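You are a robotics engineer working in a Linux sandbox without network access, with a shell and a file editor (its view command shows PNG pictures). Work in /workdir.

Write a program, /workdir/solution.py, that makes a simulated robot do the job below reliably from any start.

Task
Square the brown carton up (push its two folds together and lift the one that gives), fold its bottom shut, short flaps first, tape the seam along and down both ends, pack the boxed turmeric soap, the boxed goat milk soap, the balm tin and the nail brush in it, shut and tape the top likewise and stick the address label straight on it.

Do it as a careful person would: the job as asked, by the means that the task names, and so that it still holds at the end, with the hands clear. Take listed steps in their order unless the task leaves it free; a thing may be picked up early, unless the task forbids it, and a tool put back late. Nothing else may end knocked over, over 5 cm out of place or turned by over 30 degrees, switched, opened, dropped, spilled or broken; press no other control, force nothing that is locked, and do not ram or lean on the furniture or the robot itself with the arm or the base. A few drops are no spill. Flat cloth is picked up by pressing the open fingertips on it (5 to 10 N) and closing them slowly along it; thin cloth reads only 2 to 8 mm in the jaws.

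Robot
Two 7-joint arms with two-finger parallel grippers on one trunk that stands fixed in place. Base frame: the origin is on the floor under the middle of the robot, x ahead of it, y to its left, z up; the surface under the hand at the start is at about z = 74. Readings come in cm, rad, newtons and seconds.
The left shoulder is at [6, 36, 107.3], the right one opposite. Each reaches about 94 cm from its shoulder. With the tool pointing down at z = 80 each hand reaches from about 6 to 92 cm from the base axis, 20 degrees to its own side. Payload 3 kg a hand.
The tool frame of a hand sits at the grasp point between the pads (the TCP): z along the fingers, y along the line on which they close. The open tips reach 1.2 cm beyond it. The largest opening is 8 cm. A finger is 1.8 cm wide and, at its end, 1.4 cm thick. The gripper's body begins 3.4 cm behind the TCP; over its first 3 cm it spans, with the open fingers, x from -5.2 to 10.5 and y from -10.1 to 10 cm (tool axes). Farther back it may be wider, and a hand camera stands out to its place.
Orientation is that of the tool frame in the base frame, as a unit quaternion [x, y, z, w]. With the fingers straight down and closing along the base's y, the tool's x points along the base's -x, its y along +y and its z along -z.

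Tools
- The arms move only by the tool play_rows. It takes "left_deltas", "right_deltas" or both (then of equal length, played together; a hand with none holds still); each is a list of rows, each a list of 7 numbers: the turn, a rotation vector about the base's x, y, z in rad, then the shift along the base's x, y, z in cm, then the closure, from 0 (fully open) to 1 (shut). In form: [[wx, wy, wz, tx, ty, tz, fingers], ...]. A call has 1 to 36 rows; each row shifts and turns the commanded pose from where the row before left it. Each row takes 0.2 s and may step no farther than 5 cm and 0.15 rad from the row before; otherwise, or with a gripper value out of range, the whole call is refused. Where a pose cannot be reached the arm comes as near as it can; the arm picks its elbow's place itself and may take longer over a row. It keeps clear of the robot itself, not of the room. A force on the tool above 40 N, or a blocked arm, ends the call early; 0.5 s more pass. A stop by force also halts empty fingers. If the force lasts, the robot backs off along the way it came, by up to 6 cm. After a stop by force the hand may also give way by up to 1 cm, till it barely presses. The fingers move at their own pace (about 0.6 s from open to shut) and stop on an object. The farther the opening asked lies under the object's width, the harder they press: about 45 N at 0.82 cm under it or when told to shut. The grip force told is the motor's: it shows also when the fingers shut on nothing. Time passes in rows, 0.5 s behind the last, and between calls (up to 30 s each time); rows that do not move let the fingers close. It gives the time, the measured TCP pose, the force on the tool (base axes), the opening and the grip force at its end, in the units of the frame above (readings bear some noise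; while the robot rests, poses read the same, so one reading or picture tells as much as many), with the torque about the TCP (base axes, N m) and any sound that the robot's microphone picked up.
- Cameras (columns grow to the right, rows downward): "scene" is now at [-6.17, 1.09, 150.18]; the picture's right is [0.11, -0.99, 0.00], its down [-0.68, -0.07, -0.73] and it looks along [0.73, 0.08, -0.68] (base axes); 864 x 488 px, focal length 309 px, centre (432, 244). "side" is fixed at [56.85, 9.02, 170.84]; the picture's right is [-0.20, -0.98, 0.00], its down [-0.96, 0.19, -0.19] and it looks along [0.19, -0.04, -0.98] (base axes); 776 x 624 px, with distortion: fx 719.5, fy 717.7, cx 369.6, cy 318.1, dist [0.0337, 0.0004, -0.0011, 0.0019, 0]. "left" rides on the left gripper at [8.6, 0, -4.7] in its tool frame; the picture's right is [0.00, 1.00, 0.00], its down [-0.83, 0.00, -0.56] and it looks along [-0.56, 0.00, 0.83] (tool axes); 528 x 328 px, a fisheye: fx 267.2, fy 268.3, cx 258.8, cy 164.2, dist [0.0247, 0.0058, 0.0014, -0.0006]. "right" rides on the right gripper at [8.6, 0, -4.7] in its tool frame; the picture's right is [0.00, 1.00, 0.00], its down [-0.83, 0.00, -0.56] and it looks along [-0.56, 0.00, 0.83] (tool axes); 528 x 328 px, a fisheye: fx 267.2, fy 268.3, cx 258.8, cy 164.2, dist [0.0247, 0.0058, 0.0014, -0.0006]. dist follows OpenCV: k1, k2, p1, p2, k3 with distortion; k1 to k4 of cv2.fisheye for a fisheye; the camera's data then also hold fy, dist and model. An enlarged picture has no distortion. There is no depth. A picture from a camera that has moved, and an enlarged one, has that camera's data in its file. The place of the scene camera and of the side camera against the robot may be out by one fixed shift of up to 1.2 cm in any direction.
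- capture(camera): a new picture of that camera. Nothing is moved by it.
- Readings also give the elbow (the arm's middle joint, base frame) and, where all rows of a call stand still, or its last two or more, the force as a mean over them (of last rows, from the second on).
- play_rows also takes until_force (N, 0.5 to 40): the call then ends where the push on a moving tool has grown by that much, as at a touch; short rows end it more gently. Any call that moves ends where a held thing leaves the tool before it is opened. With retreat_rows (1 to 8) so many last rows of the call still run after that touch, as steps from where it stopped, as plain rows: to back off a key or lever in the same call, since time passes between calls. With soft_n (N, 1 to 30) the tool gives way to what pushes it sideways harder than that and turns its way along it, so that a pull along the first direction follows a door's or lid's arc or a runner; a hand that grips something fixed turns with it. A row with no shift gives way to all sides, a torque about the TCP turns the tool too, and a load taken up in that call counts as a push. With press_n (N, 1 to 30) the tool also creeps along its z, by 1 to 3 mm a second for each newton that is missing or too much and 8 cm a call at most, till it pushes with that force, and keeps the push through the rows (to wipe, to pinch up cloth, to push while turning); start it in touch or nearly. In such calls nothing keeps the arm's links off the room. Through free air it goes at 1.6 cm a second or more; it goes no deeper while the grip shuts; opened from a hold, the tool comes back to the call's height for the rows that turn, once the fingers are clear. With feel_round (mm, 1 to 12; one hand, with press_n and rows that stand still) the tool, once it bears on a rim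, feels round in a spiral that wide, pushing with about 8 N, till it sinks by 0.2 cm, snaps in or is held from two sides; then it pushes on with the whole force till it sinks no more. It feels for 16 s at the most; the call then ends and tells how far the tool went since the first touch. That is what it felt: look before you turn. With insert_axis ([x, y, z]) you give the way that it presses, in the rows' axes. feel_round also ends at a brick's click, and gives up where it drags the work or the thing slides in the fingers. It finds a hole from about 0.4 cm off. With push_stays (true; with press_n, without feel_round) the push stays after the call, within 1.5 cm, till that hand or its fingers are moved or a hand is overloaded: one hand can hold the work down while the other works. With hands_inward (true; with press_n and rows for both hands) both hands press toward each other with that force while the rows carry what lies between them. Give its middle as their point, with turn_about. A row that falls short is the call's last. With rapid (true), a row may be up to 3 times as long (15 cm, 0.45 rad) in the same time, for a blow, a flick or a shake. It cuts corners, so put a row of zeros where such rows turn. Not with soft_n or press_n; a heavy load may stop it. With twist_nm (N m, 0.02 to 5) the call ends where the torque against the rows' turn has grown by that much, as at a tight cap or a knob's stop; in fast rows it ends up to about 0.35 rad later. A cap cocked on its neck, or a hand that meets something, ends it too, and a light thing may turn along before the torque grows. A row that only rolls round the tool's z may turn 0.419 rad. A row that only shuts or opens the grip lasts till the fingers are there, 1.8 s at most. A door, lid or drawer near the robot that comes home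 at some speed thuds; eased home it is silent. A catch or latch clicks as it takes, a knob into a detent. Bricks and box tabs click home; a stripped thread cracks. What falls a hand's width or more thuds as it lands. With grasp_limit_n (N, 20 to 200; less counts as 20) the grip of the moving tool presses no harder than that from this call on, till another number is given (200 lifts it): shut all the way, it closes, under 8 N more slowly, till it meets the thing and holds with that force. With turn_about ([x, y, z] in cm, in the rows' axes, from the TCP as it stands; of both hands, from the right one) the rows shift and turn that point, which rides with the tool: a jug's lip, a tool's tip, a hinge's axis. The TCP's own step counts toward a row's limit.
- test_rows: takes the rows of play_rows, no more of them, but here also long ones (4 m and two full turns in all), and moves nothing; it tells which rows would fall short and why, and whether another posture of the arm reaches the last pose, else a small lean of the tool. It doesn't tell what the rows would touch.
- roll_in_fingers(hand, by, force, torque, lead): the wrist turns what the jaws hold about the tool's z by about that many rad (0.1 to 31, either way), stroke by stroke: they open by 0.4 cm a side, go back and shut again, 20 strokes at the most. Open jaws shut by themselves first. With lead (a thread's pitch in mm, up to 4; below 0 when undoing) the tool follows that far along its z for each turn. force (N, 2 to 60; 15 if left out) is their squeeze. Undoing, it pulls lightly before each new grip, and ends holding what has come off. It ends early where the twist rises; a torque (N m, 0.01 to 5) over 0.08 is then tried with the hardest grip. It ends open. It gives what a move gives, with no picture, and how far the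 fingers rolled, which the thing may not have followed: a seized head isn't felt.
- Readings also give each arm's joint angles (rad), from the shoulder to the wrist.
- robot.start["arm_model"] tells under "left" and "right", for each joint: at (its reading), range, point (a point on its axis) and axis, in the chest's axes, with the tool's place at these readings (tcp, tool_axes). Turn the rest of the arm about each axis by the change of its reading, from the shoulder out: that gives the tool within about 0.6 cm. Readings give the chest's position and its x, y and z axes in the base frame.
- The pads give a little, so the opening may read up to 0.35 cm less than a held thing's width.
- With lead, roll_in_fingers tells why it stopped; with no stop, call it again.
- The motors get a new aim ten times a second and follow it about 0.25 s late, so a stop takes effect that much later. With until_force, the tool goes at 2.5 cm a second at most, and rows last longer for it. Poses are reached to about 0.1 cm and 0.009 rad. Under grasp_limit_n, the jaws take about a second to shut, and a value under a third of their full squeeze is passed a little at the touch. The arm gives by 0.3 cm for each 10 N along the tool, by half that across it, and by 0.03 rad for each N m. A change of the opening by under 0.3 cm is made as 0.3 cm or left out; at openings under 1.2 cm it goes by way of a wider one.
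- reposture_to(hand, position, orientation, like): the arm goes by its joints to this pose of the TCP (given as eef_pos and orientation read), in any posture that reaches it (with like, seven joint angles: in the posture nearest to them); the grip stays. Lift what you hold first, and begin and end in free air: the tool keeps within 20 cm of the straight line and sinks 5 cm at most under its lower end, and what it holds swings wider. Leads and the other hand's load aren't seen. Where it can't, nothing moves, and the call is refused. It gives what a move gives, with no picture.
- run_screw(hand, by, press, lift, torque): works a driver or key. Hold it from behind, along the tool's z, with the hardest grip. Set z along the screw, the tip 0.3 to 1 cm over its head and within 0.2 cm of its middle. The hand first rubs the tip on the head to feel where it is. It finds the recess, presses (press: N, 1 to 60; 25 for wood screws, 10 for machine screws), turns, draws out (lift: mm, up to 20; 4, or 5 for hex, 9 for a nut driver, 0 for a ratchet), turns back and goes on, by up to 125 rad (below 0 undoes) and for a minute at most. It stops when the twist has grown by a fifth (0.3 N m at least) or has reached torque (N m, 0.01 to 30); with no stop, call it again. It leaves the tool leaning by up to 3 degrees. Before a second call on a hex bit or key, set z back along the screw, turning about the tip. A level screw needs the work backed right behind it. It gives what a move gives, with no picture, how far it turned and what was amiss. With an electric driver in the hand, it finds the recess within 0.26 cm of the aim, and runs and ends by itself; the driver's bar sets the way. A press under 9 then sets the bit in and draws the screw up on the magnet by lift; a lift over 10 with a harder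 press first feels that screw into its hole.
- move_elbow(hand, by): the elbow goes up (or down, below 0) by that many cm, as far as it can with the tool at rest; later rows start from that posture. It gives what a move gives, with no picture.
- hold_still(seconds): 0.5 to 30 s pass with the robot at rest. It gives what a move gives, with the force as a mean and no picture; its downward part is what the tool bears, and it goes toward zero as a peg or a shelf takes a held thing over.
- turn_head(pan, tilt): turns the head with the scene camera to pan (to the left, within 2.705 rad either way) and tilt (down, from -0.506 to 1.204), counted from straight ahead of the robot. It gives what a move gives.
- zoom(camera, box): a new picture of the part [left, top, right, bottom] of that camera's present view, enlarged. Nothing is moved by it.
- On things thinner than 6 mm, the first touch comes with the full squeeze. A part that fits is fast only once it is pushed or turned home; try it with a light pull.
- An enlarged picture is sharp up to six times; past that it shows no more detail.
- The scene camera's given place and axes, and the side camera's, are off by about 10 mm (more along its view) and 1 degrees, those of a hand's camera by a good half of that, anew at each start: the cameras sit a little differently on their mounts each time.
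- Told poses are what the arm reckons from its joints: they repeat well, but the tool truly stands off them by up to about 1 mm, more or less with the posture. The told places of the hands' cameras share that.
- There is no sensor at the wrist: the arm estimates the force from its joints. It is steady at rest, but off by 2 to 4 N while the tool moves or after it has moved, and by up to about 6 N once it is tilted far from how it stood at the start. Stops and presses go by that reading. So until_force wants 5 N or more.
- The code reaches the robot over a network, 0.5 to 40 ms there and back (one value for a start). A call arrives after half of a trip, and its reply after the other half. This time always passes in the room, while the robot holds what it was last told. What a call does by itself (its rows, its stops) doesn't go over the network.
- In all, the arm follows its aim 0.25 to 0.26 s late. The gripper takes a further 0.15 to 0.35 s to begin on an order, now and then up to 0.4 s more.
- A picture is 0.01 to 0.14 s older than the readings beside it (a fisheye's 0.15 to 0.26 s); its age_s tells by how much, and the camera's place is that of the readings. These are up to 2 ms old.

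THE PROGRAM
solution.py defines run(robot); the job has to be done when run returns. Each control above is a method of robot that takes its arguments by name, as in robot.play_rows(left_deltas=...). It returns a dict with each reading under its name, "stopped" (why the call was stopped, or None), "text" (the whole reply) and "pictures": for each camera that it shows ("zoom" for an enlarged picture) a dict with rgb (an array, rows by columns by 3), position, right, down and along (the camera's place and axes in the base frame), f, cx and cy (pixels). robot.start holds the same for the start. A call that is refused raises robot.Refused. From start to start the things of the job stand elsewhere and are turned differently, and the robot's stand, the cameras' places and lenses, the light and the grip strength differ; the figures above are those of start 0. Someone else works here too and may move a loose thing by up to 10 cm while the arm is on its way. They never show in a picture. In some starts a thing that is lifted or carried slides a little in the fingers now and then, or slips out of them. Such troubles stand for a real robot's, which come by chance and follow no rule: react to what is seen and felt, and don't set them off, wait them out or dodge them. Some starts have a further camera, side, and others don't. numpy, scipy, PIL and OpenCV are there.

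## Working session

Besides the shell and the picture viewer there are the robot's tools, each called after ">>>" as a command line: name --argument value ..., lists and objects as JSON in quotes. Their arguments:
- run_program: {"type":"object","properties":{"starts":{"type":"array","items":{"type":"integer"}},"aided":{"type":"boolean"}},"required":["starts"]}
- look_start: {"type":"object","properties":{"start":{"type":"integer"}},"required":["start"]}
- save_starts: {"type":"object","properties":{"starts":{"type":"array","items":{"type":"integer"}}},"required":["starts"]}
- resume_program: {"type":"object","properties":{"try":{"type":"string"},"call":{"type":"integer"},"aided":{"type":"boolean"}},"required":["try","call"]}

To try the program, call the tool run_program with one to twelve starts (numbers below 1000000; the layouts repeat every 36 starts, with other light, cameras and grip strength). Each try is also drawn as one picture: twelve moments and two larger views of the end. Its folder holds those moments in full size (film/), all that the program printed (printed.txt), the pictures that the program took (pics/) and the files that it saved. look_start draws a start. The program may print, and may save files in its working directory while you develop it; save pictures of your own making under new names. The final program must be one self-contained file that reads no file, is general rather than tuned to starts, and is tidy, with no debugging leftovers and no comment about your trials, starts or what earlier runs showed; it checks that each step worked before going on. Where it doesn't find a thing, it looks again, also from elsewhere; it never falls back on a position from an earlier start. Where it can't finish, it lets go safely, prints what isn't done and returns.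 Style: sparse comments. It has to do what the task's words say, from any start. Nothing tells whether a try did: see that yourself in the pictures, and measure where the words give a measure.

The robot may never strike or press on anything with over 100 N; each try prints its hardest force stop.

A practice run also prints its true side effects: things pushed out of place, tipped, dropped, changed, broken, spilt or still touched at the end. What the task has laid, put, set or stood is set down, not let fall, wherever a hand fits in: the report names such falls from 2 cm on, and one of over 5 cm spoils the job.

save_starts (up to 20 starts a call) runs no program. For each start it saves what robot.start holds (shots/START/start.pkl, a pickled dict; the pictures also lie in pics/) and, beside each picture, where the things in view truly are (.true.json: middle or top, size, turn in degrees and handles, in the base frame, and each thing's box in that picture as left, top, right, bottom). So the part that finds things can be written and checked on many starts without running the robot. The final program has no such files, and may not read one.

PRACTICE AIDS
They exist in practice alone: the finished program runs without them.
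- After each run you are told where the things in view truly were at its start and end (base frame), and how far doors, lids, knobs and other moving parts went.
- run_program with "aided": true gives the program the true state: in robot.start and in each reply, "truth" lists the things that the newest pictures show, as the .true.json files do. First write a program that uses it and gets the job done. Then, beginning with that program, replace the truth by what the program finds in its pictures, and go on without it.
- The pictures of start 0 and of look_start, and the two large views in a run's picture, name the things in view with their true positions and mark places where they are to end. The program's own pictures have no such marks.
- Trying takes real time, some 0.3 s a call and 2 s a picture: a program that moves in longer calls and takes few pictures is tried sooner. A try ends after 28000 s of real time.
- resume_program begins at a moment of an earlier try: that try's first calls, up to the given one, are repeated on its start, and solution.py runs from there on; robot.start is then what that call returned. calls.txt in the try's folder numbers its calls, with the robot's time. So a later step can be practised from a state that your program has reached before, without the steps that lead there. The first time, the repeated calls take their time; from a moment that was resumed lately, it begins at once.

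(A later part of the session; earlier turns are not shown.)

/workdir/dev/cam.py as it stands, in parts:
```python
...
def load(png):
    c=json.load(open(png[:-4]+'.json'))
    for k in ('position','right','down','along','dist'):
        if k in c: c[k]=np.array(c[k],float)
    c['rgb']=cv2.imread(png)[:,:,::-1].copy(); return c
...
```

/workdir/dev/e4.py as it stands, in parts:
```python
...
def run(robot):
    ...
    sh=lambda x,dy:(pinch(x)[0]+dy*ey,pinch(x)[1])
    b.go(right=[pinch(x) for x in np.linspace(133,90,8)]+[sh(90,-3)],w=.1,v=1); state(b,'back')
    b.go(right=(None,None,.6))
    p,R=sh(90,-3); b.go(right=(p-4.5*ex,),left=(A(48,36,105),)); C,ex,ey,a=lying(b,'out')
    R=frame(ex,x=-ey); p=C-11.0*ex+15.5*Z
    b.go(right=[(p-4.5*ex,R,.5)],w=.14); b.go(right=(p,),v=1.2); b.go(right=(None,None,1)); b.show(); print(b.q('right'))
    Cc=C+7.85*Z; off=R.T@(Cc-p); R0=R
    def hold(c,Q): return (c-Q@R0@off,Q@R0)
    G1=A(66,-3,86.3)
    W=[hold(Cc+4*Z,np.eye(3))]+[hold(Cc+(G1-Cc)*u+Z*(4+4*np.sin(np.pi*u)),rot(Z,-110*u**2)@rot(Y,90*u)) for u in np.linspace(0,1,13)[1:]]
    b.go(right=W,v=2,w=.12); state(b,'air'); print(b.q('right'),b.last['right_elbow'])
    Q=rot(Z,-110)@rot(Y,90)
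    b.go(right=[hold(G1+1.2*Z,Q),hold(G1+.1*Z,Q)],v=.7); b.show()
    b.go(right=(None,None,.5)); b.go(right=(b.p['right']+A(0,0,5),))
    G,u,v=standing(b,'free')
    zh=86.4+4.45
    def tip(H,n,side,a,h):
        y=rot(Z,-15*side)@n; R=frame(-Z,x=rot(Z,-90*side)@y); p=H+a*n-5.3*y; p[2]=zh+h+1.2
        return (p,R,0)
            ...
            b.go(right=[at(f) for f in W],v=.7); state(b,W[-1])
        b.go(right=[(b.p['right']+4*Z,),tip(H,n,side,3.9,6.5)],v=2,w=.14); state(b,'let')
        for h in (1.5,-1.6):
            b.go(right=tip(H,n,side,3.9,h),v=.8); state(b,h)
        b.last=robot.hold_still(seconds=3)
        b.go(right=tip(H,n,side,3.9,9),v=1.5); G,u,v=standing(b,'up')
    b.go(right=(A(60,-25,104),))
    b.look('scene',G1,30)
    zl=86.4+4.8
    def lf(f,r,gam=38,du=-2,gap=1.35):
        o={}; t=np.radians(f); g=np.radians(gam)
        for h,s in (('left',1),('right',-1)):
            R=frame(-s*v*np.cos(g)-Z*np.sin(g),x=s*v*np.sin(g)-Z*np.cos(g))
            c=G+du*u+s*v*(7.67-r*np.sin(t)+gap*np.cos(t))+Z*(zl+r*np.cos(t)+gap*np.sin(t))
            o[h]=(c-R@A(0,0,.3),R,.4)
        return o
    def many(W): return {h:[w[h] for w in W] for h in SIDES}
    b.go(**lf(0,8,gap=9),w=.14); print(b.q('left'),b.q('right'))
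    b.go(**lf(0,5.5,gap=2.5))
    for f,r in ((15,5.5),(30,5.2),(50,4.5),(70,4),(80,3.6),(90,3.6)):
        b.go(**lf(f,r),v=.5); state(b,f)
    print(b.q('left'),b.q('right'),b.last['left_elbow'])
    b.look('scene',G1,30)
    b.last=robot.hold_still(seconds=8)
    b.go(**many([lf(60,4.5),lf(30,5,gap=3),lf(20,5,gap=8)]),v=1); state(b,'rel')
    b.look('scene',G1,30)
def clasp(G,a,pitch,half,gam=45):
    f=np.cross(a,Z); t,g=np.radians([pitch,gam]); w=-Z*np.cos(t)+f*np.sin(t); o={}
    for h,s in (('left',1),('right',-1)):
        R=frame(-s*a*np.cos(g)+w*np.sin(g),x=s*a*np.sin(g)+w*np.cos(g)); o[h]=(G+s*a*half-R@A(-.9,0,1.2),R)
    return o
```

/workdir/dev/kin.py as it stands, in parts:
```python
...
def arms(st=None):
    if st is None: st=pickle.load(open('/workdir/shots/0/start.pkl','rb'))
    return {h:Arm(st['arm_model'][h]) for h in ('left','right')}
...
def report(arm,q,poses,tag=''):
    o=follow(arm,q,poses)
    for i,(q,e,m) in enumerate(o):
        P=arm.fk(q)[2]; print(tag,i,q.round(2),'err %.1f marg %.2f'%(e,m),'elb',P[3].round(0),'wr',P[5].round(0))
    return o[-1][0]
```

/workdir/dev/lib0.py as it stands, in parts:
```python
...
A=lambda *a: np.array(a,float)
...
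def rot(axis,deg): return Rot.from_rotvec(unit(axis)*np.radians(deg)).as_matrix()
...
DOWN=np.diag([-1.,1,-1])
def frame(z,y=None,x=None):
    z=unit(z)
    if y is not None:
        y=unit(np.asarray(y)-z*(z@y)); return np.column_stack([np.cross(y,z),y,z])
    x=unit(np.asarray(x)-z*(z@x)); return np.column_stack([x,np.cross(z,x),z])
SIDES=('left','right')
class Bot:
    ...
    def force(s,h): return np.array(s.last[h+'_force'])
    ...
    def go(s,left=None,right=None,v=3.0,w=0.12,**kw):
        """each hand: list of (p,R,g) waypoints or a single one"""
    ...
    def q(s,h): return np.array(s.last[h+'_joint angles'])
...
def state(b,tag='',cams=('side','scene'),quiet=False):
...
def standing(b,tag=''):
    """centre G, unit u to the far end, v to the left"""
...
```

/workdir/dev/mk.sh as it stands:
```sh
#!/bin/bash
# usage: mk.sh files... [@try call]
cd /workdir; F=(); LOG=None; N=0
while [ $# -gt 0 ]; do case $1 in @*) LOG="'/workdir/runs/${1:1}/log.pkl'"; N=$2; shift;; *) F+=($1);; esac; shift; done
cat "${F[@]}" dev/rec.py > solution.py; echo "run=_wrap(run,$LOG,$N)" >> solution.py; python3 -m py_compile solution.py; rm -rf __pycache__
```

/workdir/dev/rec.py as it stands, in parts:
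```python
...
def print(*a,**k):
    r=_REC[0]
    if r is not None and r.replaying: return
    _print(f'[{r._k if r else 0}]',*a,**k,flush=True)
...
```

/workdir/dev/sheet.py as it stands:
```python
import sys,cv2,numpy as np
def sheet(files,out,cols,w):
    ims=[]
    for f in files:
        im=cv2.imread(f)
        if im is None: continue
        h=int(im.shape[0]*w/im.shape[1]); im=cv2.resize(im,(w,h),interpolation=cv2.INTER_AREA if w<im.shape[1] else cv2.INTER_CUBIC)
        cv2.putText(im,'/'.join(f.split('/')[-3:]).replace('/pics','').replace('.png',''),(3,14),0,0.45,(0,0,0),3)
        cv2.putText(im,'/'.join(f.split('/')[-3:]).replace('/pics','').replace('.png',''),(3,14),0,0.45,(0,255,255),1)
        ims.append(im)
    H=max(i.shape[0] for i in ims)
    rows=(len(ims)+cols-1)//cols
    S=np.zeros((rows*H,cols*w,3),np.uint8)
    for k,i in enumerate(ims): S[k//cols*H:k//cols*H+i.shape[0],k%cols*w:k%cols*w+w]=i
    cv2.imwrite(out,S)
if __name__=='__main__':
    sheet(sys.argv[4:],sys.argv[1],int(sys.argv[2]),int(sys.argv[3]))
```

View /workdir/dev/s.png

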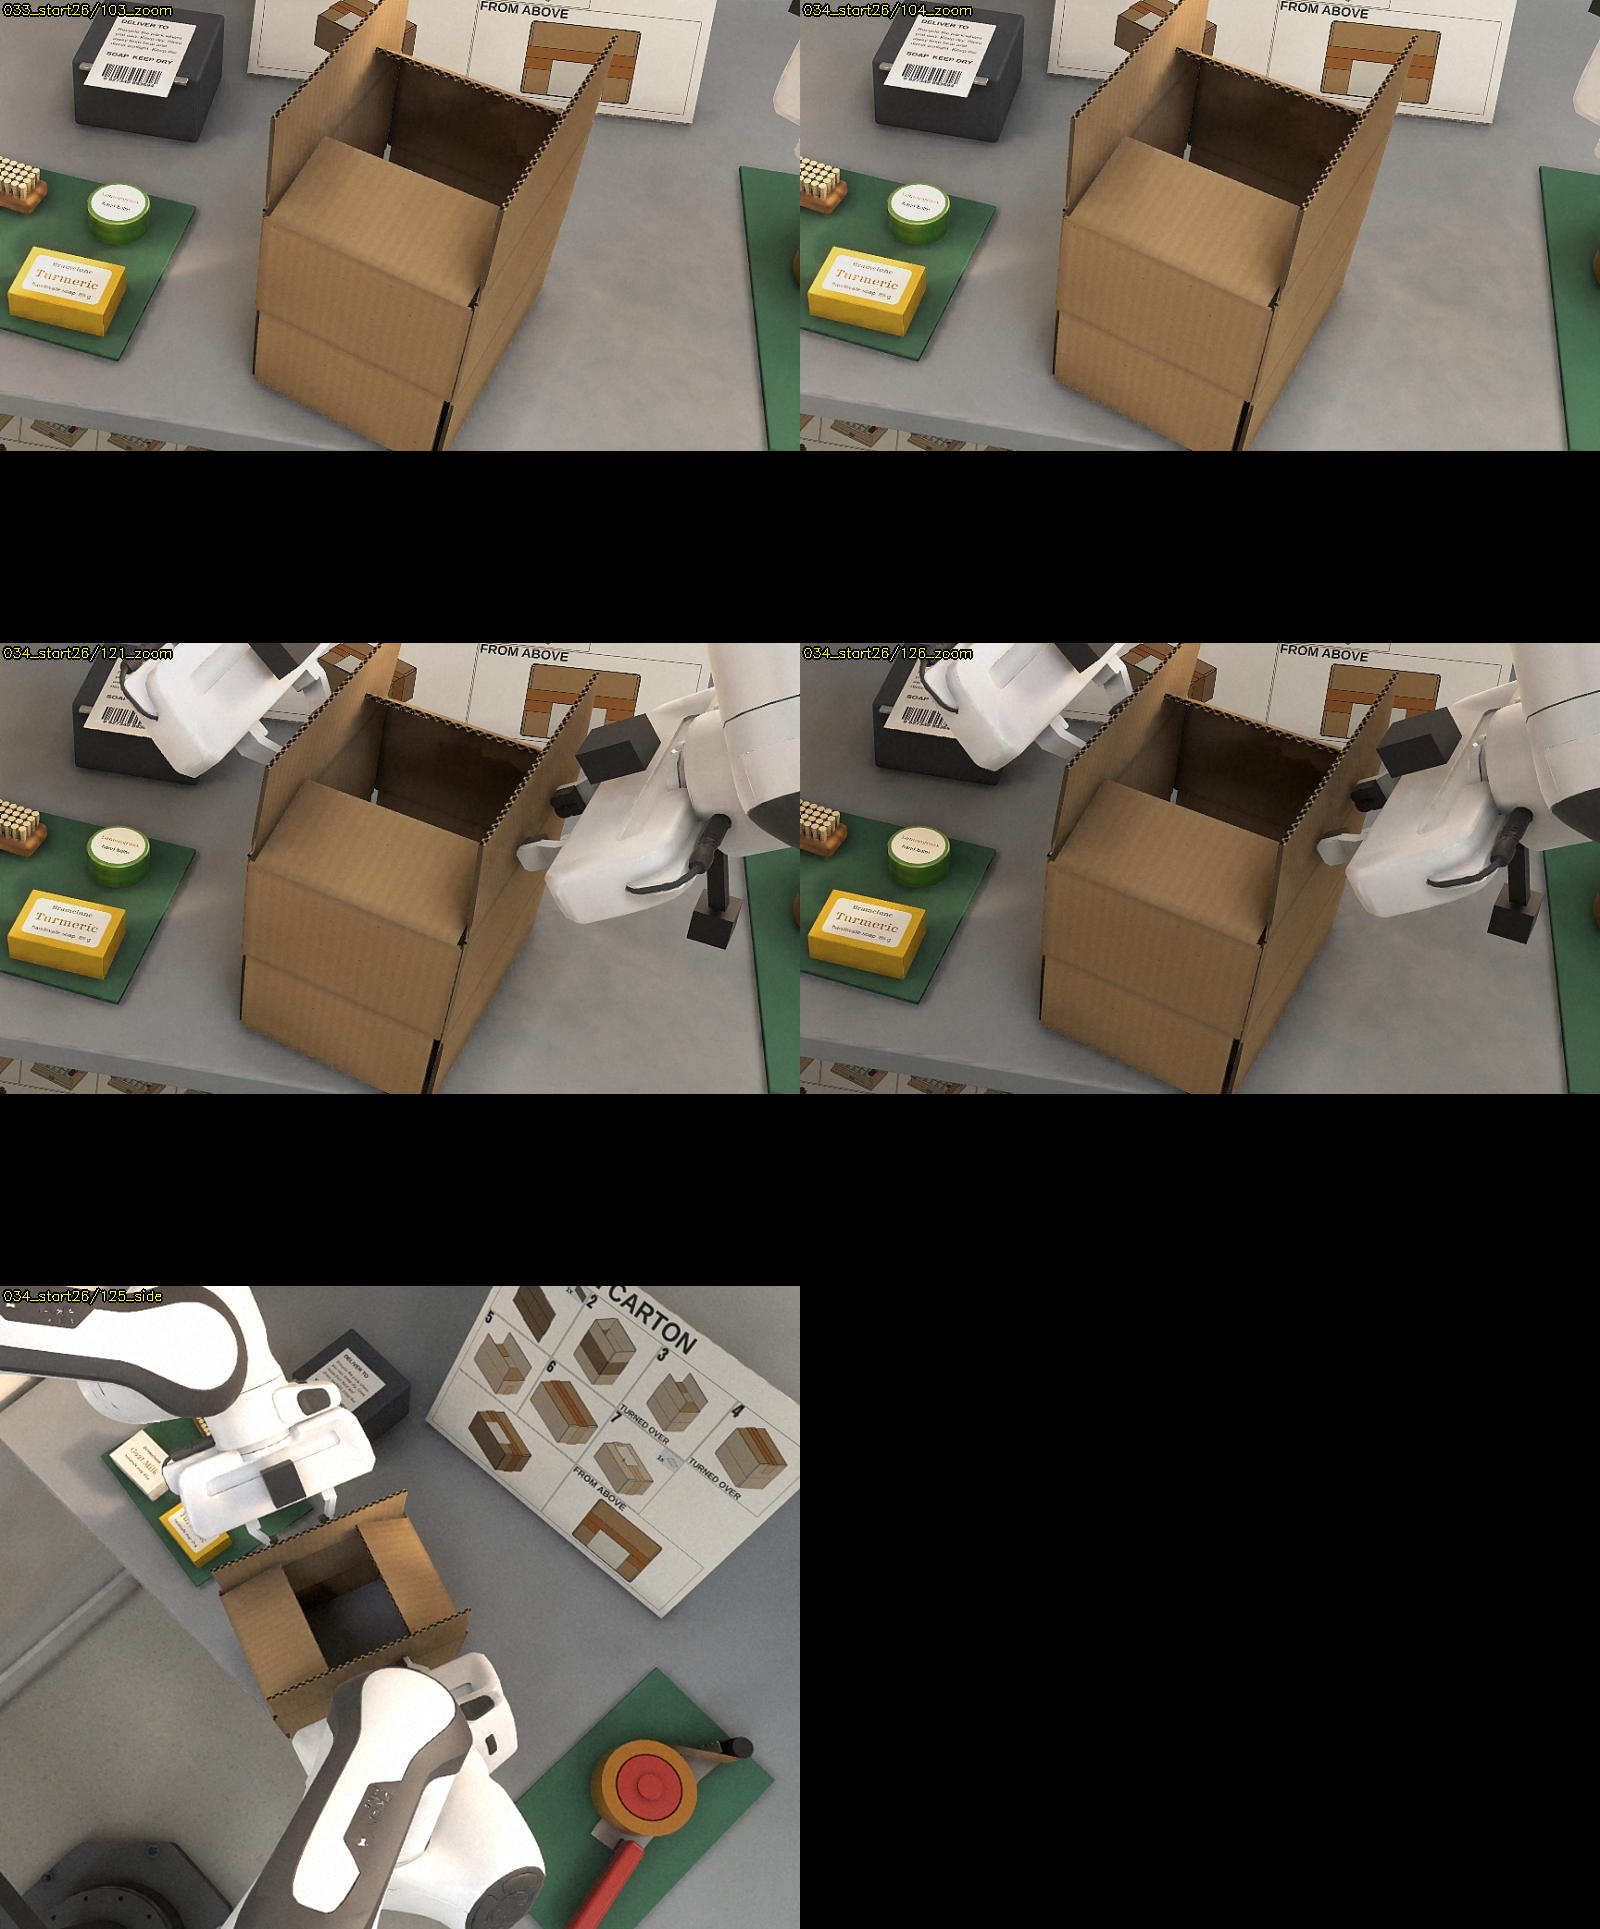

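```bash
cd /workdir; python3 - <<'E'
s=open('dev/e4.py').read()
i=s.index("    zl=86.4+4.8"); j=s.index("def clasp")
open('dev/lf.txt','w').write(s[i:j])
s=s[:i]+"""    def str_(H,n,side,a,h,w,sw=20):
        y=rot(Z,-sw*side)@n; x=rot(Z,-90*side)@y; R=frame(-Z,x=x); p=H+a*n-w/2*y-1.0*x; p[2]=zh+h+1.2
        return (p,R,1-w/8)
    def ang(k):
        T,_=state(b,quiet=True); return T[k+' bottom flap']['now'] if k+' bottom flap' in T else None
    for side,k,tests in ((1,'right',((2.6,-1.6,8,20),(2.6,-2.6,6,2),(2.6,-2.6,6,15))),(-1,'left',((2.0,-3.2,5,1),(2.0,-3.2,5,5),(1.4,-3.4,3.6,5)))):
        n=side*u; H=G-11.2*n+zh*Z
        b.go(right=[(b.p['right']*A(1,1,0)+102*Z,),str_(H,n,side,2.6,9,8)],w=.14)
        for a,h,w,t in tests:
            b.go(right=[str_(H,n,side,2.6,0,8),str_(H,n,side,a,h,w)],v=1); m=ang(k); F=b.force('right')
            b.last=robot.hold_still(seconds=t)
            b.go(right=[str_(H,n,side,2.6,0,8),str_(H,n,side,2.6,4,8)],v=1.5); print(k,a,h,w,t,'max',m,F,'rest',ang(k))
        b.go(right=str_(H,n,side,2.6,9,8)); G,u,v=standing(b,'up')
"""+s[j:]
open('dev/e5.py','w').write(s)
E
dev/mk.sh dev/lib0.py dev/e5.py @033_start26 78
```

```text
(no output)
```

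>>> resume_program --try "033_start26" --call 78 --aided true

```text
start 26: the program ran to its end; ended at 214 s after 36 calls; force stops 0; side effects: none; picture: runs/035_start26/film.png
truly, at the start (base frame, cm): brown carton middle [68.6, -0.9, 74.2], turned -103.0 degrees; boxed turmeric soap middle [62.9, 23.7, 75.8], turned -96.0 degrees; brown carton inside top [64.5, 0.1, 81.8], turned -103.0 degrees; boxed goat milk soap middle [64.6, 35.6, 75.8], turned -91.0 degrees; balm tin middle [72.7, 21.8, 75.8], turned -98.0 degrees; nail brush middle [74.8, 33.6, 75.9], turned -104.0 degrees; address label middle [88.2, 23.1, 81.5], turned -93.0 degrees; brown carton back bottom flap middle [56.7, -13.5, 75.1], turned to 0.0 degrees (shut 90.0, open 0.0); brown carton front bottom flap middle [60.2, 1.1, 74.2], turned to 0.0 degrees (shut 90.0, open 0.0); brown carton right bottom flap middle [56.3, -17.0, 74.4], turned to -0.0 degrees (shut 90.0, open 0.0); brown carton left bottom flap middle [61.4, 4.4, 74.8], turned to 0.0 degrees (shut 90.0, open 0.0); brown carton back wall middle [65.1, -15.5, 75.1], turned to 178.0 degrees (shut 90.0, open 0.0); brown carton left wall middle [69.4, 2.5, 74.8], turned to 2.0 degrees (shut 90.0, open 0.0); brown carton back top flap middle [73.5, -17.5, 75.1], turned to 0.0 degrees (shut 90.0, open 0.0); goods mat middle [68.9, 28.9, 74.2], turned -98.0 degrees; brown carton front top flap middle [77.0, -2.9, 74.2], turned to 0.0 degrees (shut 90.0, open 0.0)
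truly, at the end (base frame, cm): brown carton middle [67.4, 3.8, 86.4], turned 166.0 degrees; boxed turmeric soap middle [62.9, 23.7, 75.8], turned -96.0 degrees; brown carton inside top [65.5, -3.6, 90.6], turned 166.0 degrees; boxed goat milk soap middle [64.6, 35.6, 75.8], turned -91.0 degrees; balm tin middle [72.7, 21.8, 75.8], turned -98.0 degrees; nail brush middle [74.8, 33.6, 75.9], turned -104.0 degrees; address label middle [88.2, 23.1, 81.5], turned -93.0 degrees; brown carton left bottom flap middle [72.6, -5.4, 91.3], turned to 82.5 degrees (shut 90.0, open 0.0); brown carton front bottom flap middle [67.4, 3.9, 95.0], turned to -0.7 degrees (shut 90.0, open 0.0); brown carton left wall middle [76.3, -6.4, 86.4], turned to 89.4 degrees (shut 90.0, open 0.0); brown carton back bottom flap middle [63.4, -11.0, 95.0], turned to 0.1 degrees (shut 90.0, open 0.0); brown carton right bottom flap middle [58.1, -1.7, 92.0], turned to 72.0 degrees (shut 90.0, open 0.0); brown carton back wall middle [63.4, -11.0, 86.4], turned to 90.6 degrees (shut 90.0, open 0.0); brown carton left top flap middle [76.3, -6.4, 78.2], turned to -0.0 degrees (shut 90.0, open 0.0); brown carton front top flap middle [67.4, 3.8, 77.8], turned to 0.7 degrees (shut 90.0, open 0.0); brown carton right wall middle [54.6, -0.8, 86.4], turned to 89.4 degrees (shut 90.0, open 0.0)
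truly, parts that move: brown carton back bottom flap turns from 90 (shut) to 0 (open) degrees: 0 at the start, 0 to 0.2 on the way, 0.1 at the end; brown carton front bottom flap turns from 90 (shut) to 0 (open) degrees: 0 at the start, -0.7 to 0 on the way, -0.7 at the end; brown carton right bottom flap turns from 90 (shut) to 0 (open) degrees: -0 at the start, -0 to 122.9 on the way, 72 at the end; brown carton left bottom flap turns from 90 (shut) to 0 (open) degrees: 0 at the start, 0 to 138.8 on the way, 82.5 at the end; brown carton back wall turns from 90 (shut) to 0 (open) degrees: 178 at the start, 88.6 to 178 on the way, 90.6 at the end; brown carton left wall turns from 90 (shut) to 0 (open) degrees: 2 at the start, 2 to 91.4 on the way, 89.4 at the end; brown carton back top flap turns from 90 (shut) to 0 (open) degrees: 0 at the start, 0 to 1.6 on the way, 1.3 at the end; brown carton front top flap turns from 90 (shut) to 0 (open) degrees: 0 at the start, 0 to 1.4 on the way, 0.7 at the end
[84] right 2.6 -1.6 8 20 max 114.9 [-0.3  2.   6.1] rest 72.3
[89] right 2.6 -2.6 6 2 max 122.9 [ 0.4 -1.1  4.6] rest 72.4
[94] right 2.6 -2.6 6 15 max 118.3 [-0.8  2.5  4. ] rest 72.4
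[96] up th 87.8 kB0 fB-1 fT1 lB56 rB72 rT0 | in [63.8, -1.8, 90.6] 159.0 | c [66.6, 5.4, 86.4] 159.0 90 Fl [-0.2  0.4 -0.4] Fr [1.1 0.5 0.7]
[102] left 2.0 -3.2 5 1 max 132.5 [-2.1  0.9  3.5] rest 73.1
[107] left 2.0 -3.2 5 5 max 127.6 [1.1 0.4 5.4] rest 73.7
[112] left 1.4 -3.4 3.6 5 max 138.8 [-0.2  2.2  5.5] rest 82.5
[114] up th 89.4 kB0 fB-1 fT1 lB82 lT-0 rB72 | in [65.5, -3.6, 90.6] 166.0 | c [67.4, 3.8, 86.4] 166.0 90 Fl [-1.4  1.7 -1.7] Fr [-0.2  0.7  1.7]
```

```bash
cd /workdir; python3 - <<'E'
s=open('dev/e4.py').read()
s=s.replace("G1=A(66,-3,86.3)","G1=A(65.3,-4,86.3)").replace("-110","-120")
i=s.index("    def tip(H,n"); j=s.index("def clasp")
s=s[:i]+"""    def many(W): return {h:[w[h] for w in W] for h in SIDES}
    def sf(a,h,w,lam=18):
        # inner fingertip's pad edge at (a,h) from the hinge
        o={}
        for hd,n,x,l in (('left',u,v,lam),('right',-u,-v,0)):
            Q=rot(np.cross(Z,n),-l); R=Q@frame(-Z,x=x)
            o[hd]=(G-11.2*n+a*n+(zh+h)*Z+Q@(1.2*Z-w/2*n),R,1-w/8)
        return o
    b.go(right=(b.p['right']*A(1,1,0)+103*Z,))
    b.go(right=sf(-2.4,10,0)['right'],w=.14)
    b.go(left=sf(-2.4,10,0)['left'],w=.14); print(b.q('left'),b.q('right'))
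    b.go(**sf(-2.4,5.8,0),v=1.5)
    for W in (((-1.3,5.8,1),(0,5.8,3),(1.2,5.6,5),(2.4,5,7)),((2.8,4,8),(2.8,2,8),(2.6,0,8)),((2.2,-2,8),(1.8,-3.8,8))):
        b.go(**many([sf(*w) for w in W]),v=.6); state(b,W[-1])
    print(b.q('left'),b.q('right'),b.last['left_elbow'])
    b.last=robot.hold_still(seconds=4)
    b.go(**many([sf(2.2,-1,8),sf(2.2,9.5,8)]),v=1.5); G,u,v=standing(b,'up')
"""+open('dev/lf.txt').read().replace("    b.go(**lf(0,8,gap=9),w=.14)","    b.go(left=[(A(50,22,106),)]); b.go(**lf(0,9,gap=9),w=.14)").replace("        b.go(**lf(f,r),v=.5); state(b,f)","        ok=b.go(**lf(f,r),v=.5); state(b,f)\n        if not ok: return")+s[j:]
open('dev/e4.py','w').write(s)
E
dev/mk.sh dev/lib0.py dev/e4.py @032_start26 40
```

```text
(no output)
```

>>> resume_program --try "032_start26" --call 40 --aided true

```text
start 26: the program ran to its end; ended at 135 s after 39 calls; force stops 0; side effects: none; picture: runs/036_start26/film.png
truly, at the start (base frame, cm): brown carton middle [68.6, -0.9, 74.2], turned -103.0 degrees; boxed turmeric soap middle [62.9, 23.7, 75.8], turned -96.0 degrees; brown carton inside top [64.5, 0.1, 81.8], turned -103.0 degrees; boxed goat milk soap middle [64.6, 35.6, 75.8], turned -91.0 degrees; balm tin middle [72.7, 21.8, 75.8], turned -98.0 degrees; nail brush middle [74.8, 33.6, 75.9], turned -104.0 degrees; address label middle [88.2, 23.1, 81.5], turned -93.0 degrees; brown carton back bottom flap middle [56.7, -13.5, 75.1], turned to 0.0 degrees (shut 90.0, open 0.0); brown carton front bottom flap middle [60.2, 1.1, 74.2], turned to 0.0 degrees (shut 90.0, open 0.0); brown carton right bottom flap middle [56.3, -17.0, 74.4], turned to -0.0 degrees (shut 90.0, open 0.0); brown carton left bottom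 flap middle [61.4, 4.4, 74.8], turned to 0.0 degrees (shut 90.0, open 0.0); brown carton back wall middle [65.1, -15.5, 75.1], turned to 178.0 degrees (shut 90.0, open 0.0); brown carton left wall middle [69.4, 2.5, 74.8], turned to 2.0 degrees (shut 90.0, open 0.0); brown carton back top flap middle [73.5, -17.5, 75.1], turned to 0.0 degrees (shut 90.0, open 0.0); goods mat middle [68.9, 28.9, 74.2], turned -98.0 degrees; brown carton front top flap middle [77.0, -2.9, 74.2], turned to 0.0 degrees (shut 90.0, open 0.0)
truly, at the end (base frame, cm): brown carton middle [69.1, 2.5, 86.4], turned 152.0 degrees; boxed turmeric soap middle [62.9, 23.7, 75.8], turned -96.0 degrees; brown carton inside top [65.5, -4.3, 90.6], turned 152.0 degrees; boxed goat milk soap middle [64.6, 35.6, 75.8], turned -91.0 degrees; balm tin middle [72.7, 21.8, 75.8], turned -98.0 degrees; nail brush middle [74.8, 33.6, 75.9], turned -104.0 degrees; address label middle [88.2, 23.1, 81.5], turned -93.0 degrees; brown carton front bottom flap middle [67.7, 0.0, 93.7], turned to 48.5 degrees (shut 90.0, open 0.0); brown carton back bottom flap middle [63.2, -8.5, 93.7], turned to 49.9 degrees (shut 90.0, open 0.0); brown carton back wall middle [61.8, -11.0, 86.4], turned to 90.1 degrees (shut 90.0, open 0.0); brown carton right bottom flap middle [59.0, -0.8, 91.0], turned to 87.0 degrees (shut 90.0, open 0.0); brown carton left bottom flap middle [72.0, -7.8, 90.2], turned to 99.4 degrees (shut 90.0, open 0.0); brown carton right wall middle [55.6, 1.0, 86.4], turned to 89.9 degrees (shut 90.0, open 0.0); brown carton back top flap middle [61.9, -11.0, 77.8], turned to 0.5 degrees (shut 90.0, open 0.0); brown carton front top flap middle [69.1, 2.5, 77.8], turned to 0.6 degrees (shut 90.0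, open 0.0); brown carton left wall middle [75.3, -9.5, 86.4], turned to 89.9 degrees (shut 90.0, open 0.0)
truly, parts that move: brown carton back bottom flap turns from 90 (shut) to 0 (open) degrees: 0 at the start, -2 to 86.1 on the way, 49.9 at the end; brown carton front bottom flap turns from 90 (shut) to 0 (open) degrees: 0 at the start, 0 to 83.7 on the way, 48.5 at the end; brown carton right bottom flap turns from 90 (shut) to 0 (open) degrees: -0 at the start, -0.1 to 141.6 on the way, 87 at the end; brown carton left bottom flap turns from 90 (shut) to 0 (open) degrees: 0 at the start, 0 to 168.3 on the way, 99.4 at the end; brown carton back wall turns from 90 (shut) to 0 (open) degrees: 178 at the start, 47 to 178 on the way, 90.1 at the end; brown carton left wall turns from 90 (shut) to 0 (open) degrees: 2 at the start, 2 to 133 on the way, 89.9 at the end; brown carton back top flap turns from 90 (shut) to 0 (open) degrees: 0 at the start, -0.4 to 0.7 on the way, 0.5 at the end; brown carton front top flap turns from 90 (shut) to 0 (open) degrees: 0 at the start, 0 to 1.4 on the way, 0.6 at the end
-2 kT0 fB1 lB0 rB0 rT0 | in [65.8, -4.4, 94.2] 150.0 | c [69.6, 2.1, 89.7] 150.0 88 Fl [-1.   0.5 -0.9] Fr [-0.4  1.4  1.2]
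[42] [ 0.54  0.24 -0.12  1.91  0.04  1.    0.92] [19.8, -28.9, 135.99]
[43]  t 84.3 | l [ 48.13  35.86 105.07] F [-1.   0.4 -0.9] w 4.84  | r [ 61.44 -10.65  97.52] F [-1.   1.   0.5] w 0.33 
[46] free th 85.9 kB0 kT0 fB1 lB0 rB0 rT0 | in [65.9, -4.4, 90.6] 150.0 | c [69.8, 2.3, 86.4] 150.0 90 Fl [-0.5  0.7 -1. ] Fr [-1.5  0.2  0.5]
[49] [-0.12  0.06  0.74  2.26 -0.13  0.53 -1.39] [ 0.32  0.76  0.03  1.06 -0.03  1.32 -0.7 ]
[52] (2.4, 5, 7) th 89.2 kB0 fB1 lB26 lT-0 rB41 rT0 | in [64.8, -3.9, 90.6] 151.0 | c [68.6, 2.8, 86.4] 151.0 90 Fl [-1.2 -1.1  5.6] Fr [ 3.1 -0.5  3. ]
[54] (2.6, 0, 8) th 89.2 kB0 fB1 lB59 lT-0 rB88 rT0 | in [63.8, -3.2, 90.6] 151.0 | c [67.5, 3.5, 86.4] 151.0 90 Fl [-0.3  0.4  3.3] Fr [-2.1  2.5 16.2]
[56] (1.8, -3.8, 8) th 89.0 kB0 fB1 lB168 lT-0 rB141 rT0 | in [65.1, -4.0, 90.6] 151.0 | c [68.8, 2.8, 86.4] 151.0 90 Fl [ 0.8 -0.6  2.1] Fr [-3.6  3.2  5.3]
[56] [ 0.09  0.41  0.45  2.25 -0.69  0.25 -0.96] [ 0.31  0.88  0.04  1.21 -0.03  1.06 -0.7 ] [24.9, 30.61, 133.39]
[59] up th 88.8 kB0 fB1 lB100 lT-0 rB83 rT0 | in [65.5, -4.2, 90.6] 152.0 | c [69.2, 2.5, 86.4] 152.0 90 Fl [-1.3 -1.1 -2.5] Fr [ 0.6  0.3 -0.5]
[61] [-0.14  0.79  0.43  1.25  0.57  1.47 -2.01] [-0.07 -0.08  0.32  2.47  1.53  0.64 -2.1 ]
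[64] 15 th 88.7 kB12 kT-0 fB13 fT1 lB99 rB83 | in [65.6, -4.2, 90.6] 152.0 | c [69.2, 2.6, 86.4] 152.0 90 Fl [-0.2  7.   2.2] Fr [-4.7 -3.   0.6]
[66] 30 th 89.8 kB25 kT-0 fB25 fT1 lB99 rB84 | in [65.5, -4.2, 90.6] 152.0 | c [69.2, 2.6, 86.4] 152.0 90 Fl [0.4 8.4 4.9] Fr [-4.3 -3.5  5.1]
[68] 50 th 89.9 kB41 kT0 fB40 fT1 lB99 rB86 | in [65.5, -4.2, 90.6] 152.0 | c [69.1, 2.6, 86.4] 152.0 90 Fl [-0.8  6.1 12.3] Fr [-2.3 -2.1 12.3]
[70] 70 th 89.9 kB64 kT1 fB62 fT0 lB99 rB88 | in [65.5, -4.3, 90.6] 152.0 | c [69.1, 2.5, 86.4] 152.0 90 Fl [-4.1  3.4 10.8] Fr [-0.7  1.6  9.2]
[72] 80 th 89.9 kB74 kT1 fB72 fT0 lB99 rB89 | in [65.5, -4.3, 90.6] 152.0 | c [69.1, 2.5, 86.4] 152.0 90 Fl [-3.  -0.2 12.7] Fr [ 0.2  3.3 10. ]
[74] 90 th 89.9 kB86 kT0 fB83 fT1 lB99 rB89 | in [65.5, -4.2, 90.6] 152.0 | c [69.1, 2.5, 86.4] 152.0 90 Fl [-2.5  1.   8.8] Fr [-2.8  2.4  8.9]
[74] [-0.03  0.78  0.48  1.5   0.63  1.16 -2.04] [ 0.07  0.34  0.41  2.13  1.74  0.39 -2.28] [33.48, 33.01, 124.59]
[78] rel th 89.9 kB50 kT0 fB48 fT1 lB99 rB87 | in [65.5, -4.3, 90.6] 152.0 | c [69.1, 2.5, 86.4] 152.0 90 Fl [-2.6  2.   1.8] Fr [-2.8  4.8  1.7]
```

```bash
cd /workdir; ls runs/00[3-9]*/pics/*zoom.png runs/010*/pics/*zoom.png | tr '\n' ' '; python3 dev/sheet.py dev/s.png 4 400 $(ls runs/00[3-9]*/pics/*zoom.png runs/010*/pics/*zoom.png | head -24)
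```

```text
runs/003_start0/pics/002_zoom.png runs/003_start0/pics/003_zoom.png runs/003_start0/pics/004_zoom.png runs/003_start0/pics/005_zoom.png runs/003_start0/pics/006_zoom.png runs/003_start0/pics/007_zoom.png runs/004_start0/pics/003_zoom.png runs/004_start0/pics/006_zoom.png runs/004_start0/pics/008_zoom.png runs/004_start0/pics/011_zoom.png runs/004_start0/pics/013_zoom.png runs/004_start0/pics/017_zoom.png runs/004_start0/pics/019_zoom.png runs/004_start0/pics/022_zoom.png runs/005_start0/pics/004_zoom.png runs/005_start0/pics/005_zoom.png runs/005_start0/pics/007_zoom.png runs/005_start0/pics/008_zoom.png runs/005_start0/pics/013_zoom.png runs/005_start0/pics/015_zoom.png runs/006_start0/pics/002_zoom.png runs/006_start0/pics/005_zoom.png runs/006_start0/pics/008_zoom.png runs/006_start0/pics/009_zoom.png runs/006_start0/pics/013_zoom.png runs/006_start0/pics/019_zoom.png runs/006_start0/pics/020_zoom.png runs/006_start0/pics/023_zoom.png runs/006_start0/pics/024_zoom.png runs/006_start0/pics/025_zoom.png runs/007_start0/pics/004_zoom.png runs/007_start0/pics/005_zoom.png runs/007_start0/pics/022_zoom.png runs/008_start14/pics/020_zoom.png runs/009_start14/pics/020_zoom.png runs/010_start14/pics/027_zoom.png 
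```

View /workdir/dev/s.png

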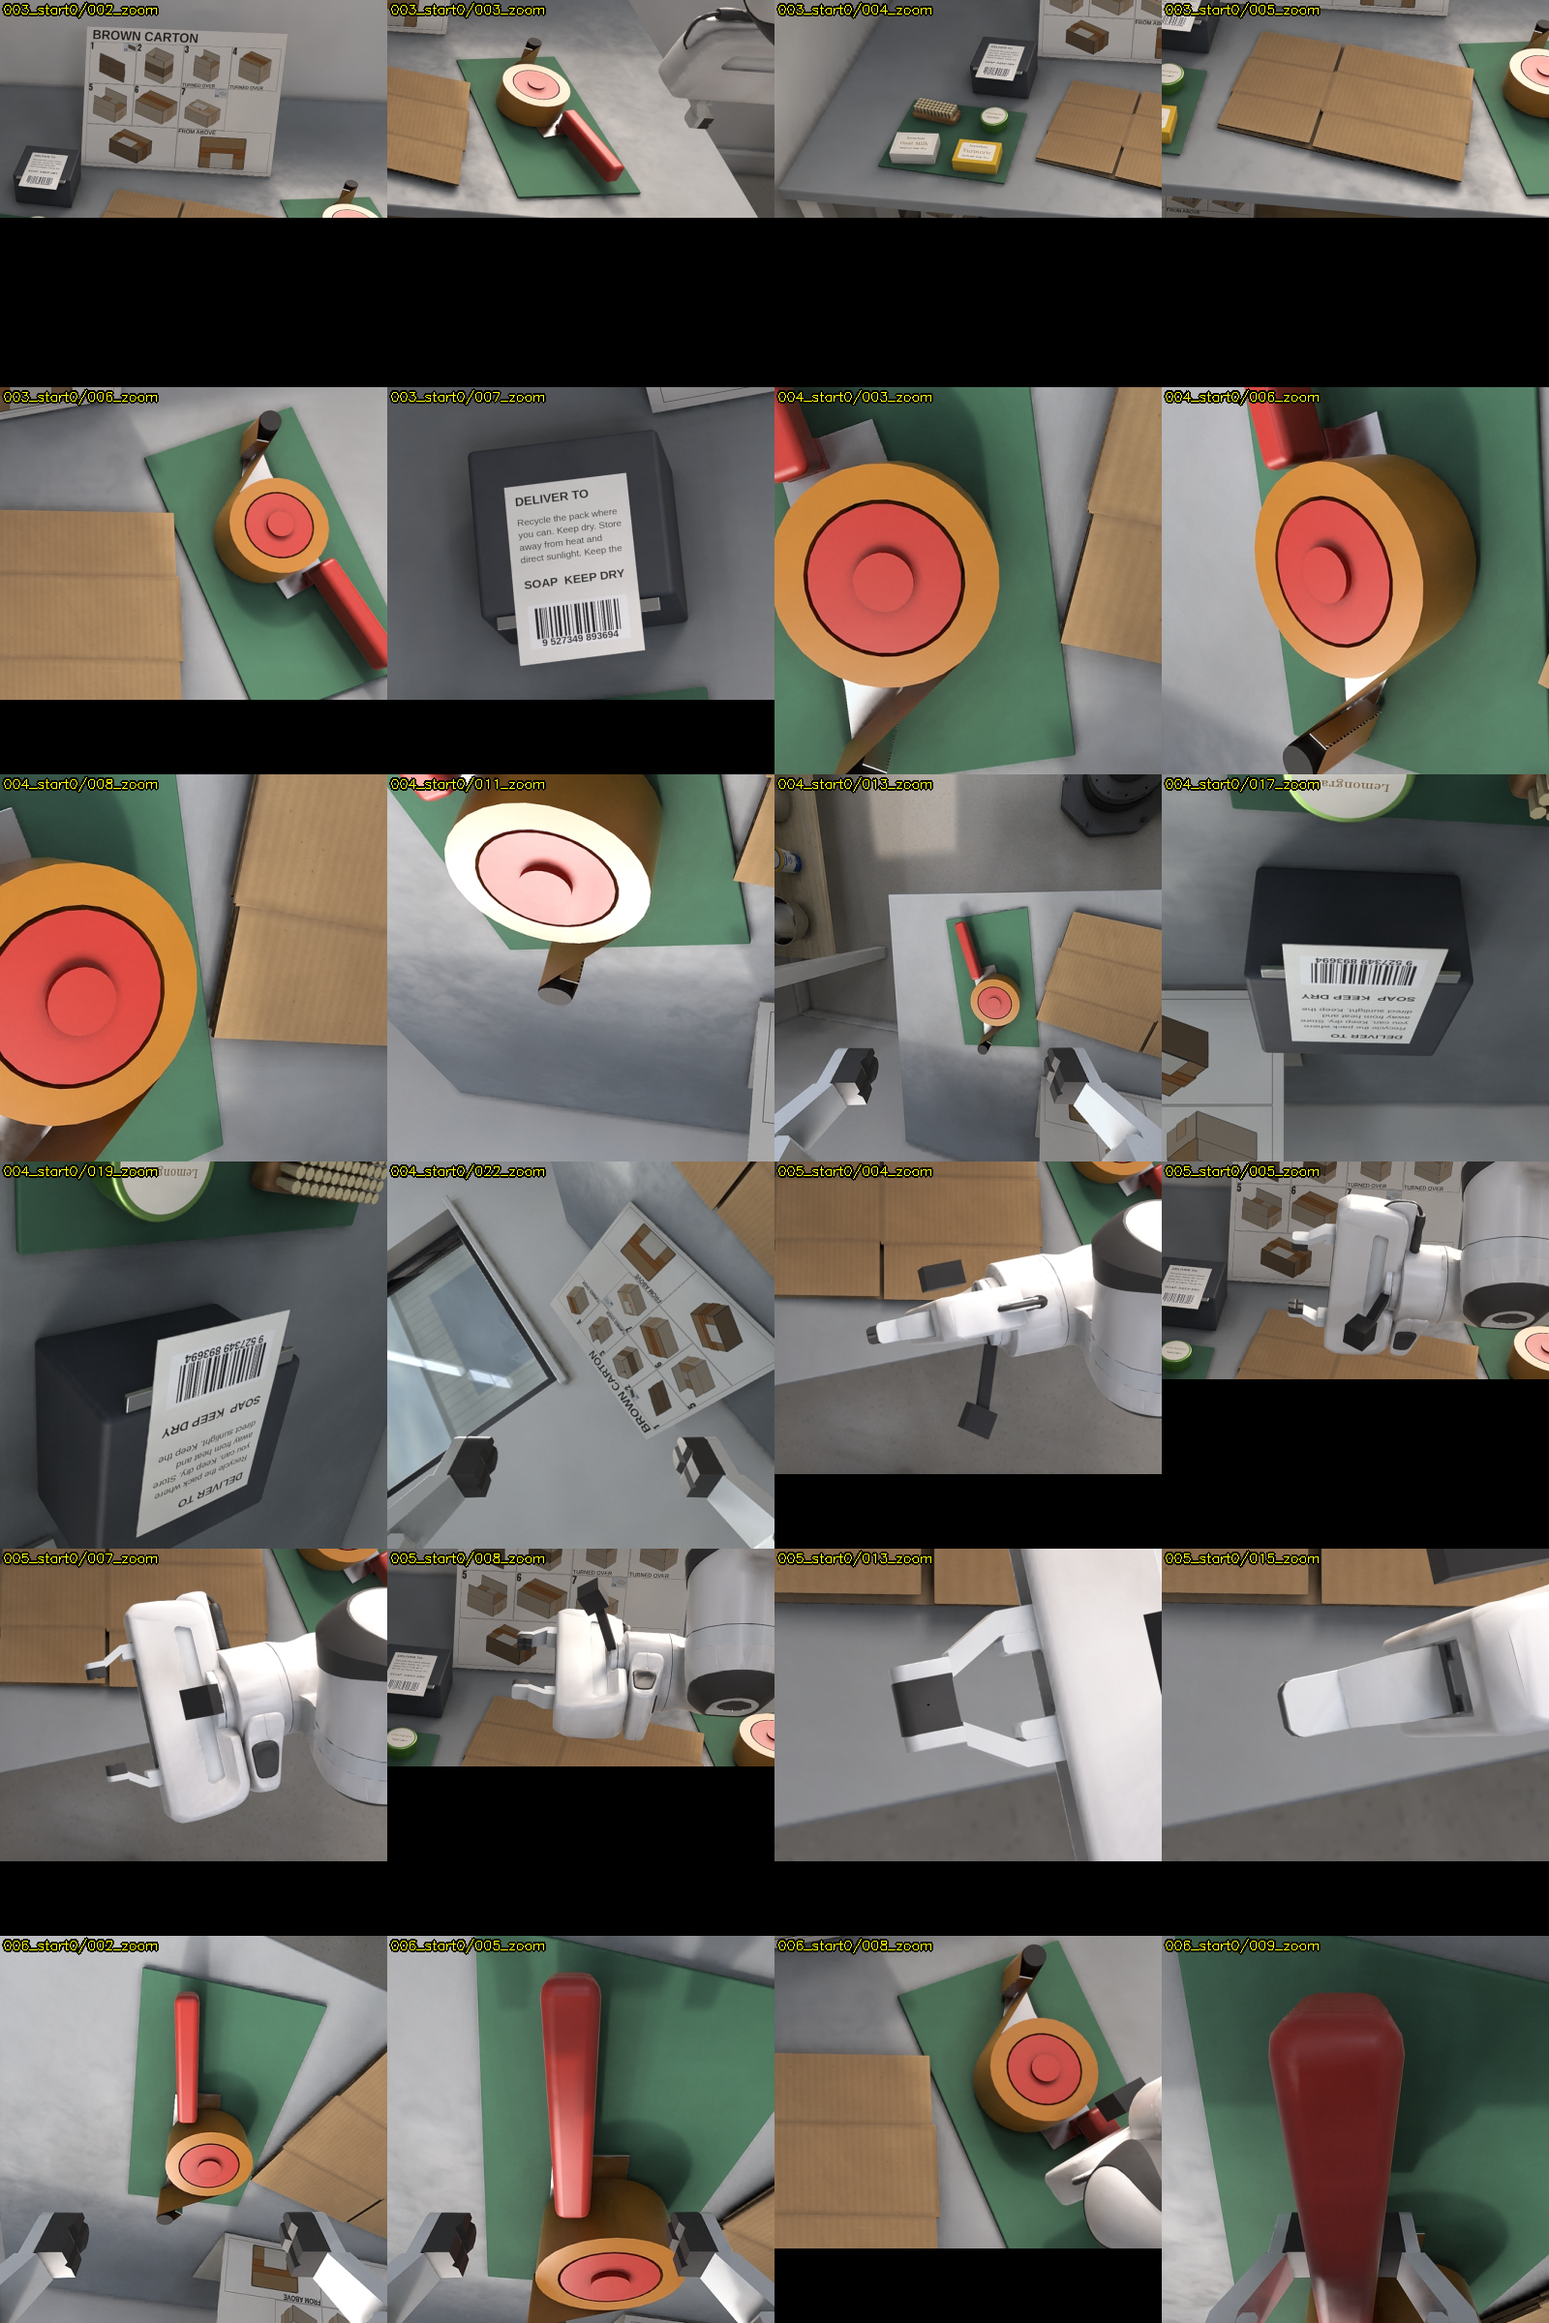

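```bash
cd /workdir; python3 - <<'E'
import sys; sys.path.insert(0,'dev')
from kin import *; from lib0 import *
import pickle
st=pickle.load(open('shots/26/start.pkl','rb'))
import json,glob
for t in json.load(open(glob.glob('shots/26/pics/*side.true.json')[0])) if glob.glob('shots/26/pics/*side.true.json') else []:
    if 'tape' in str(t): print(t)
Ar=arms()
G=A(65.5,-4.3,0); u=rot(Z,-28)@X; v=np.cross(Z,u)
def gun(a,z,beta):
    t=np.radians(beta); x=u*np.cos(t)-Z*np.sin(t); y=u*np.sin(t)+Z*np.cos(t)
    return (G+a*u+z*Z-21*x+3.45*y,frame(v,x=-x))
for dz in (0,-7.3):
  report(Ar['right'],np.array([0.34,0.08,0.08,2.15,0,0.9,0.43]),[(A(67,-40,77.4),rot(Z,7)@DOWN),(A(62,-36,100),rot(Z,7)@DOWN),gun(16,98+dz,88),gun(12.6,87+dz,88),gun(11,93+dz,95),gun(3,93+dz,105),gun(-9,93+dz,60),gun(-12.6,90+dz,35),gun(-12.6,87+dz,35),gun(-13,87+dz,65)],'r')
def hold(a,lean):
    Q=rot(v,-lean); R=Q@frame(-Z,x=-u); return (G+a*u+91.6*Z-R@A(0,0,1.2),R)
report(Ar['left'],np.array([0.07,-.2,.08,2.4,0,.93,.14]),[hold(-3,0),hold(-3,35),hold(-9,35)],'l')
E
```

```text
r 0 [-0.02  0.66 -0.05  1.95  0.06  0.53 -0.23] err 0.0 marg 0.85 elb [ 32. -37. 127.] wr [ 58. -39.  98.]
r 1 [ 0.06  0.11 -0.06  2.12  0.01  0.91 -0.13] err 0.0 marg 0.92 elb [ 18. -36. 138.] wr [ 53. -36. 121.]
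r 2 [-0.09  0.49  0.3   1.52  1.76  0.92  1.01] err 0.0 marg 1.01 elb [ 28. -36. 131.] wr [ 66. -28. 124.]
r 3 [-0.23  0.57  0.49  1.69  1.84  0.9   0.72] err 0.0 marg 1.02 elb [ 29. -38. 130.] wr [ 64. -27. 115.]
r 4 [-0.29  0.53  0.57  1.64  1.76  0.85  0.96] err 0.0 marg 1.10 elb [ 28. -38. 131.] wr [ 64. -27. 119.]
r 5 [-0.38  0.47  0.7   1.78  1.84  0.82  1.02] err 0.0 marg 1.02 elb [ 27. -39. 133.] wr [ 61. -25. 119.]
r 6 [-0.37 -0.21  0.97  2.41  2.52  0.92  0.08] err 0.0 marg 0.34 elb [  7. -29. 139.] wr [ 37. -12. 120.]
r 7 [-0.14 -0.1   1.    2.56  2.86  0.97 -0.71] err 0.1 marg 0.00 elb [  8. -29. 139.] wr [ 29.  -9. 113.]
r 8 [-0.18  0.04  1.02  2.56  2.86  1.02 -0.84] err 0.0 marg 0.01 elb [ 13. -30. 139.] wr [ 30.  -9. 111.]
r 9 [-0.21 -0.06  0.87  2.46  2.61  0.95 -0.05] err 0.0 marg 0.09 elb [ 11. -31. 139.] wr [ 36. -12. 116.]
r 0 [-0.02  0.66 -0.05  1.95  0.06  0.53 -0.23] err 0.0 marg 0.85 elb [ 32. -37. 127.] wr [ 58. -39.  98.]
r 1 [ 0.06  0.11 -0.06  2.12  0.01  0.91 -0.13] err 0.0 marg 0.92 elb [ 18. -36. 138.] wr [ 53. -36. 121.]
r 2 [-0.14  0.58  0.36  1.56  1.79  0.93  0.86] err 0.0 marg 1.05 elb [ 30. -37. 130.] wr [ 66. -28. 117.]
r 3 [-0.28  0.71  0.55  1.67  1.83  0.9   0.59] err 0.0 marg 1.01 elb [ 32. -39. 127.] wr [ 65. -27. 108.]
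r 4 [-0.35  0.67  0.64  1.65  1.76  0.84  0.81] err 0.0 marg 1.06 elb [ 31. -40. 128.] wr [ 65. -27. 113.]
r 5 [-0.44  0.63  0.77  1.79  1.83  0.8   0.86] err 0.0 marg 1.03 elb [ 30. -41. 129.] wr [ 62. -26. 112.]
r 6 [-0.81  0.23  1.43  2.41  2.52  0.86 -0.35] err 0.0 marg 0.34 elb [ 18. -36. 138.] wr [ 40. -14. 114.]
r 7 [-0.55  0.63  1.3   2.52  2.75  0.95 -1.36] err 0.0 marg 0.12 elb [ 27. -40. 132.] wr [ 34. -11. 106.]
r 8 [-0.54  0.84  1.24  2.49  2.68  0.94 -1.52] err 0.0 marg 0.18 elb [ 32. -42. 126.] wr [ 35. -12. 102.]
r 9 [-0.76  0.79  1.38  2.39  2.54  0.7  -0.81] err 0.0 marg 0.22 elb [ 29. -46. 128.] wr [ 42. -15. 108.]
l 0 [ 0.37  0.59  0.27  1.62 -0.18  0.96  0.22] err 0.0 marg 0.71 elb [ 28.  25. 129.] wr [ 56.   3. 113.]
l 1 [ 0.63  0.45 -0.09  2.08 -0.52 -0.    0.59] err 0.0 marg 0.58 elb [ 24.  24. 132.] wr [ 49.  10. 105.]
l 2 [ 0.84  0.34 -0.32  2.29 -0.56 -0.1   0.66] err 0.0 marg 0.48 elb [ 20.  24. 134.] wr [ 44.  13. 106.]
```

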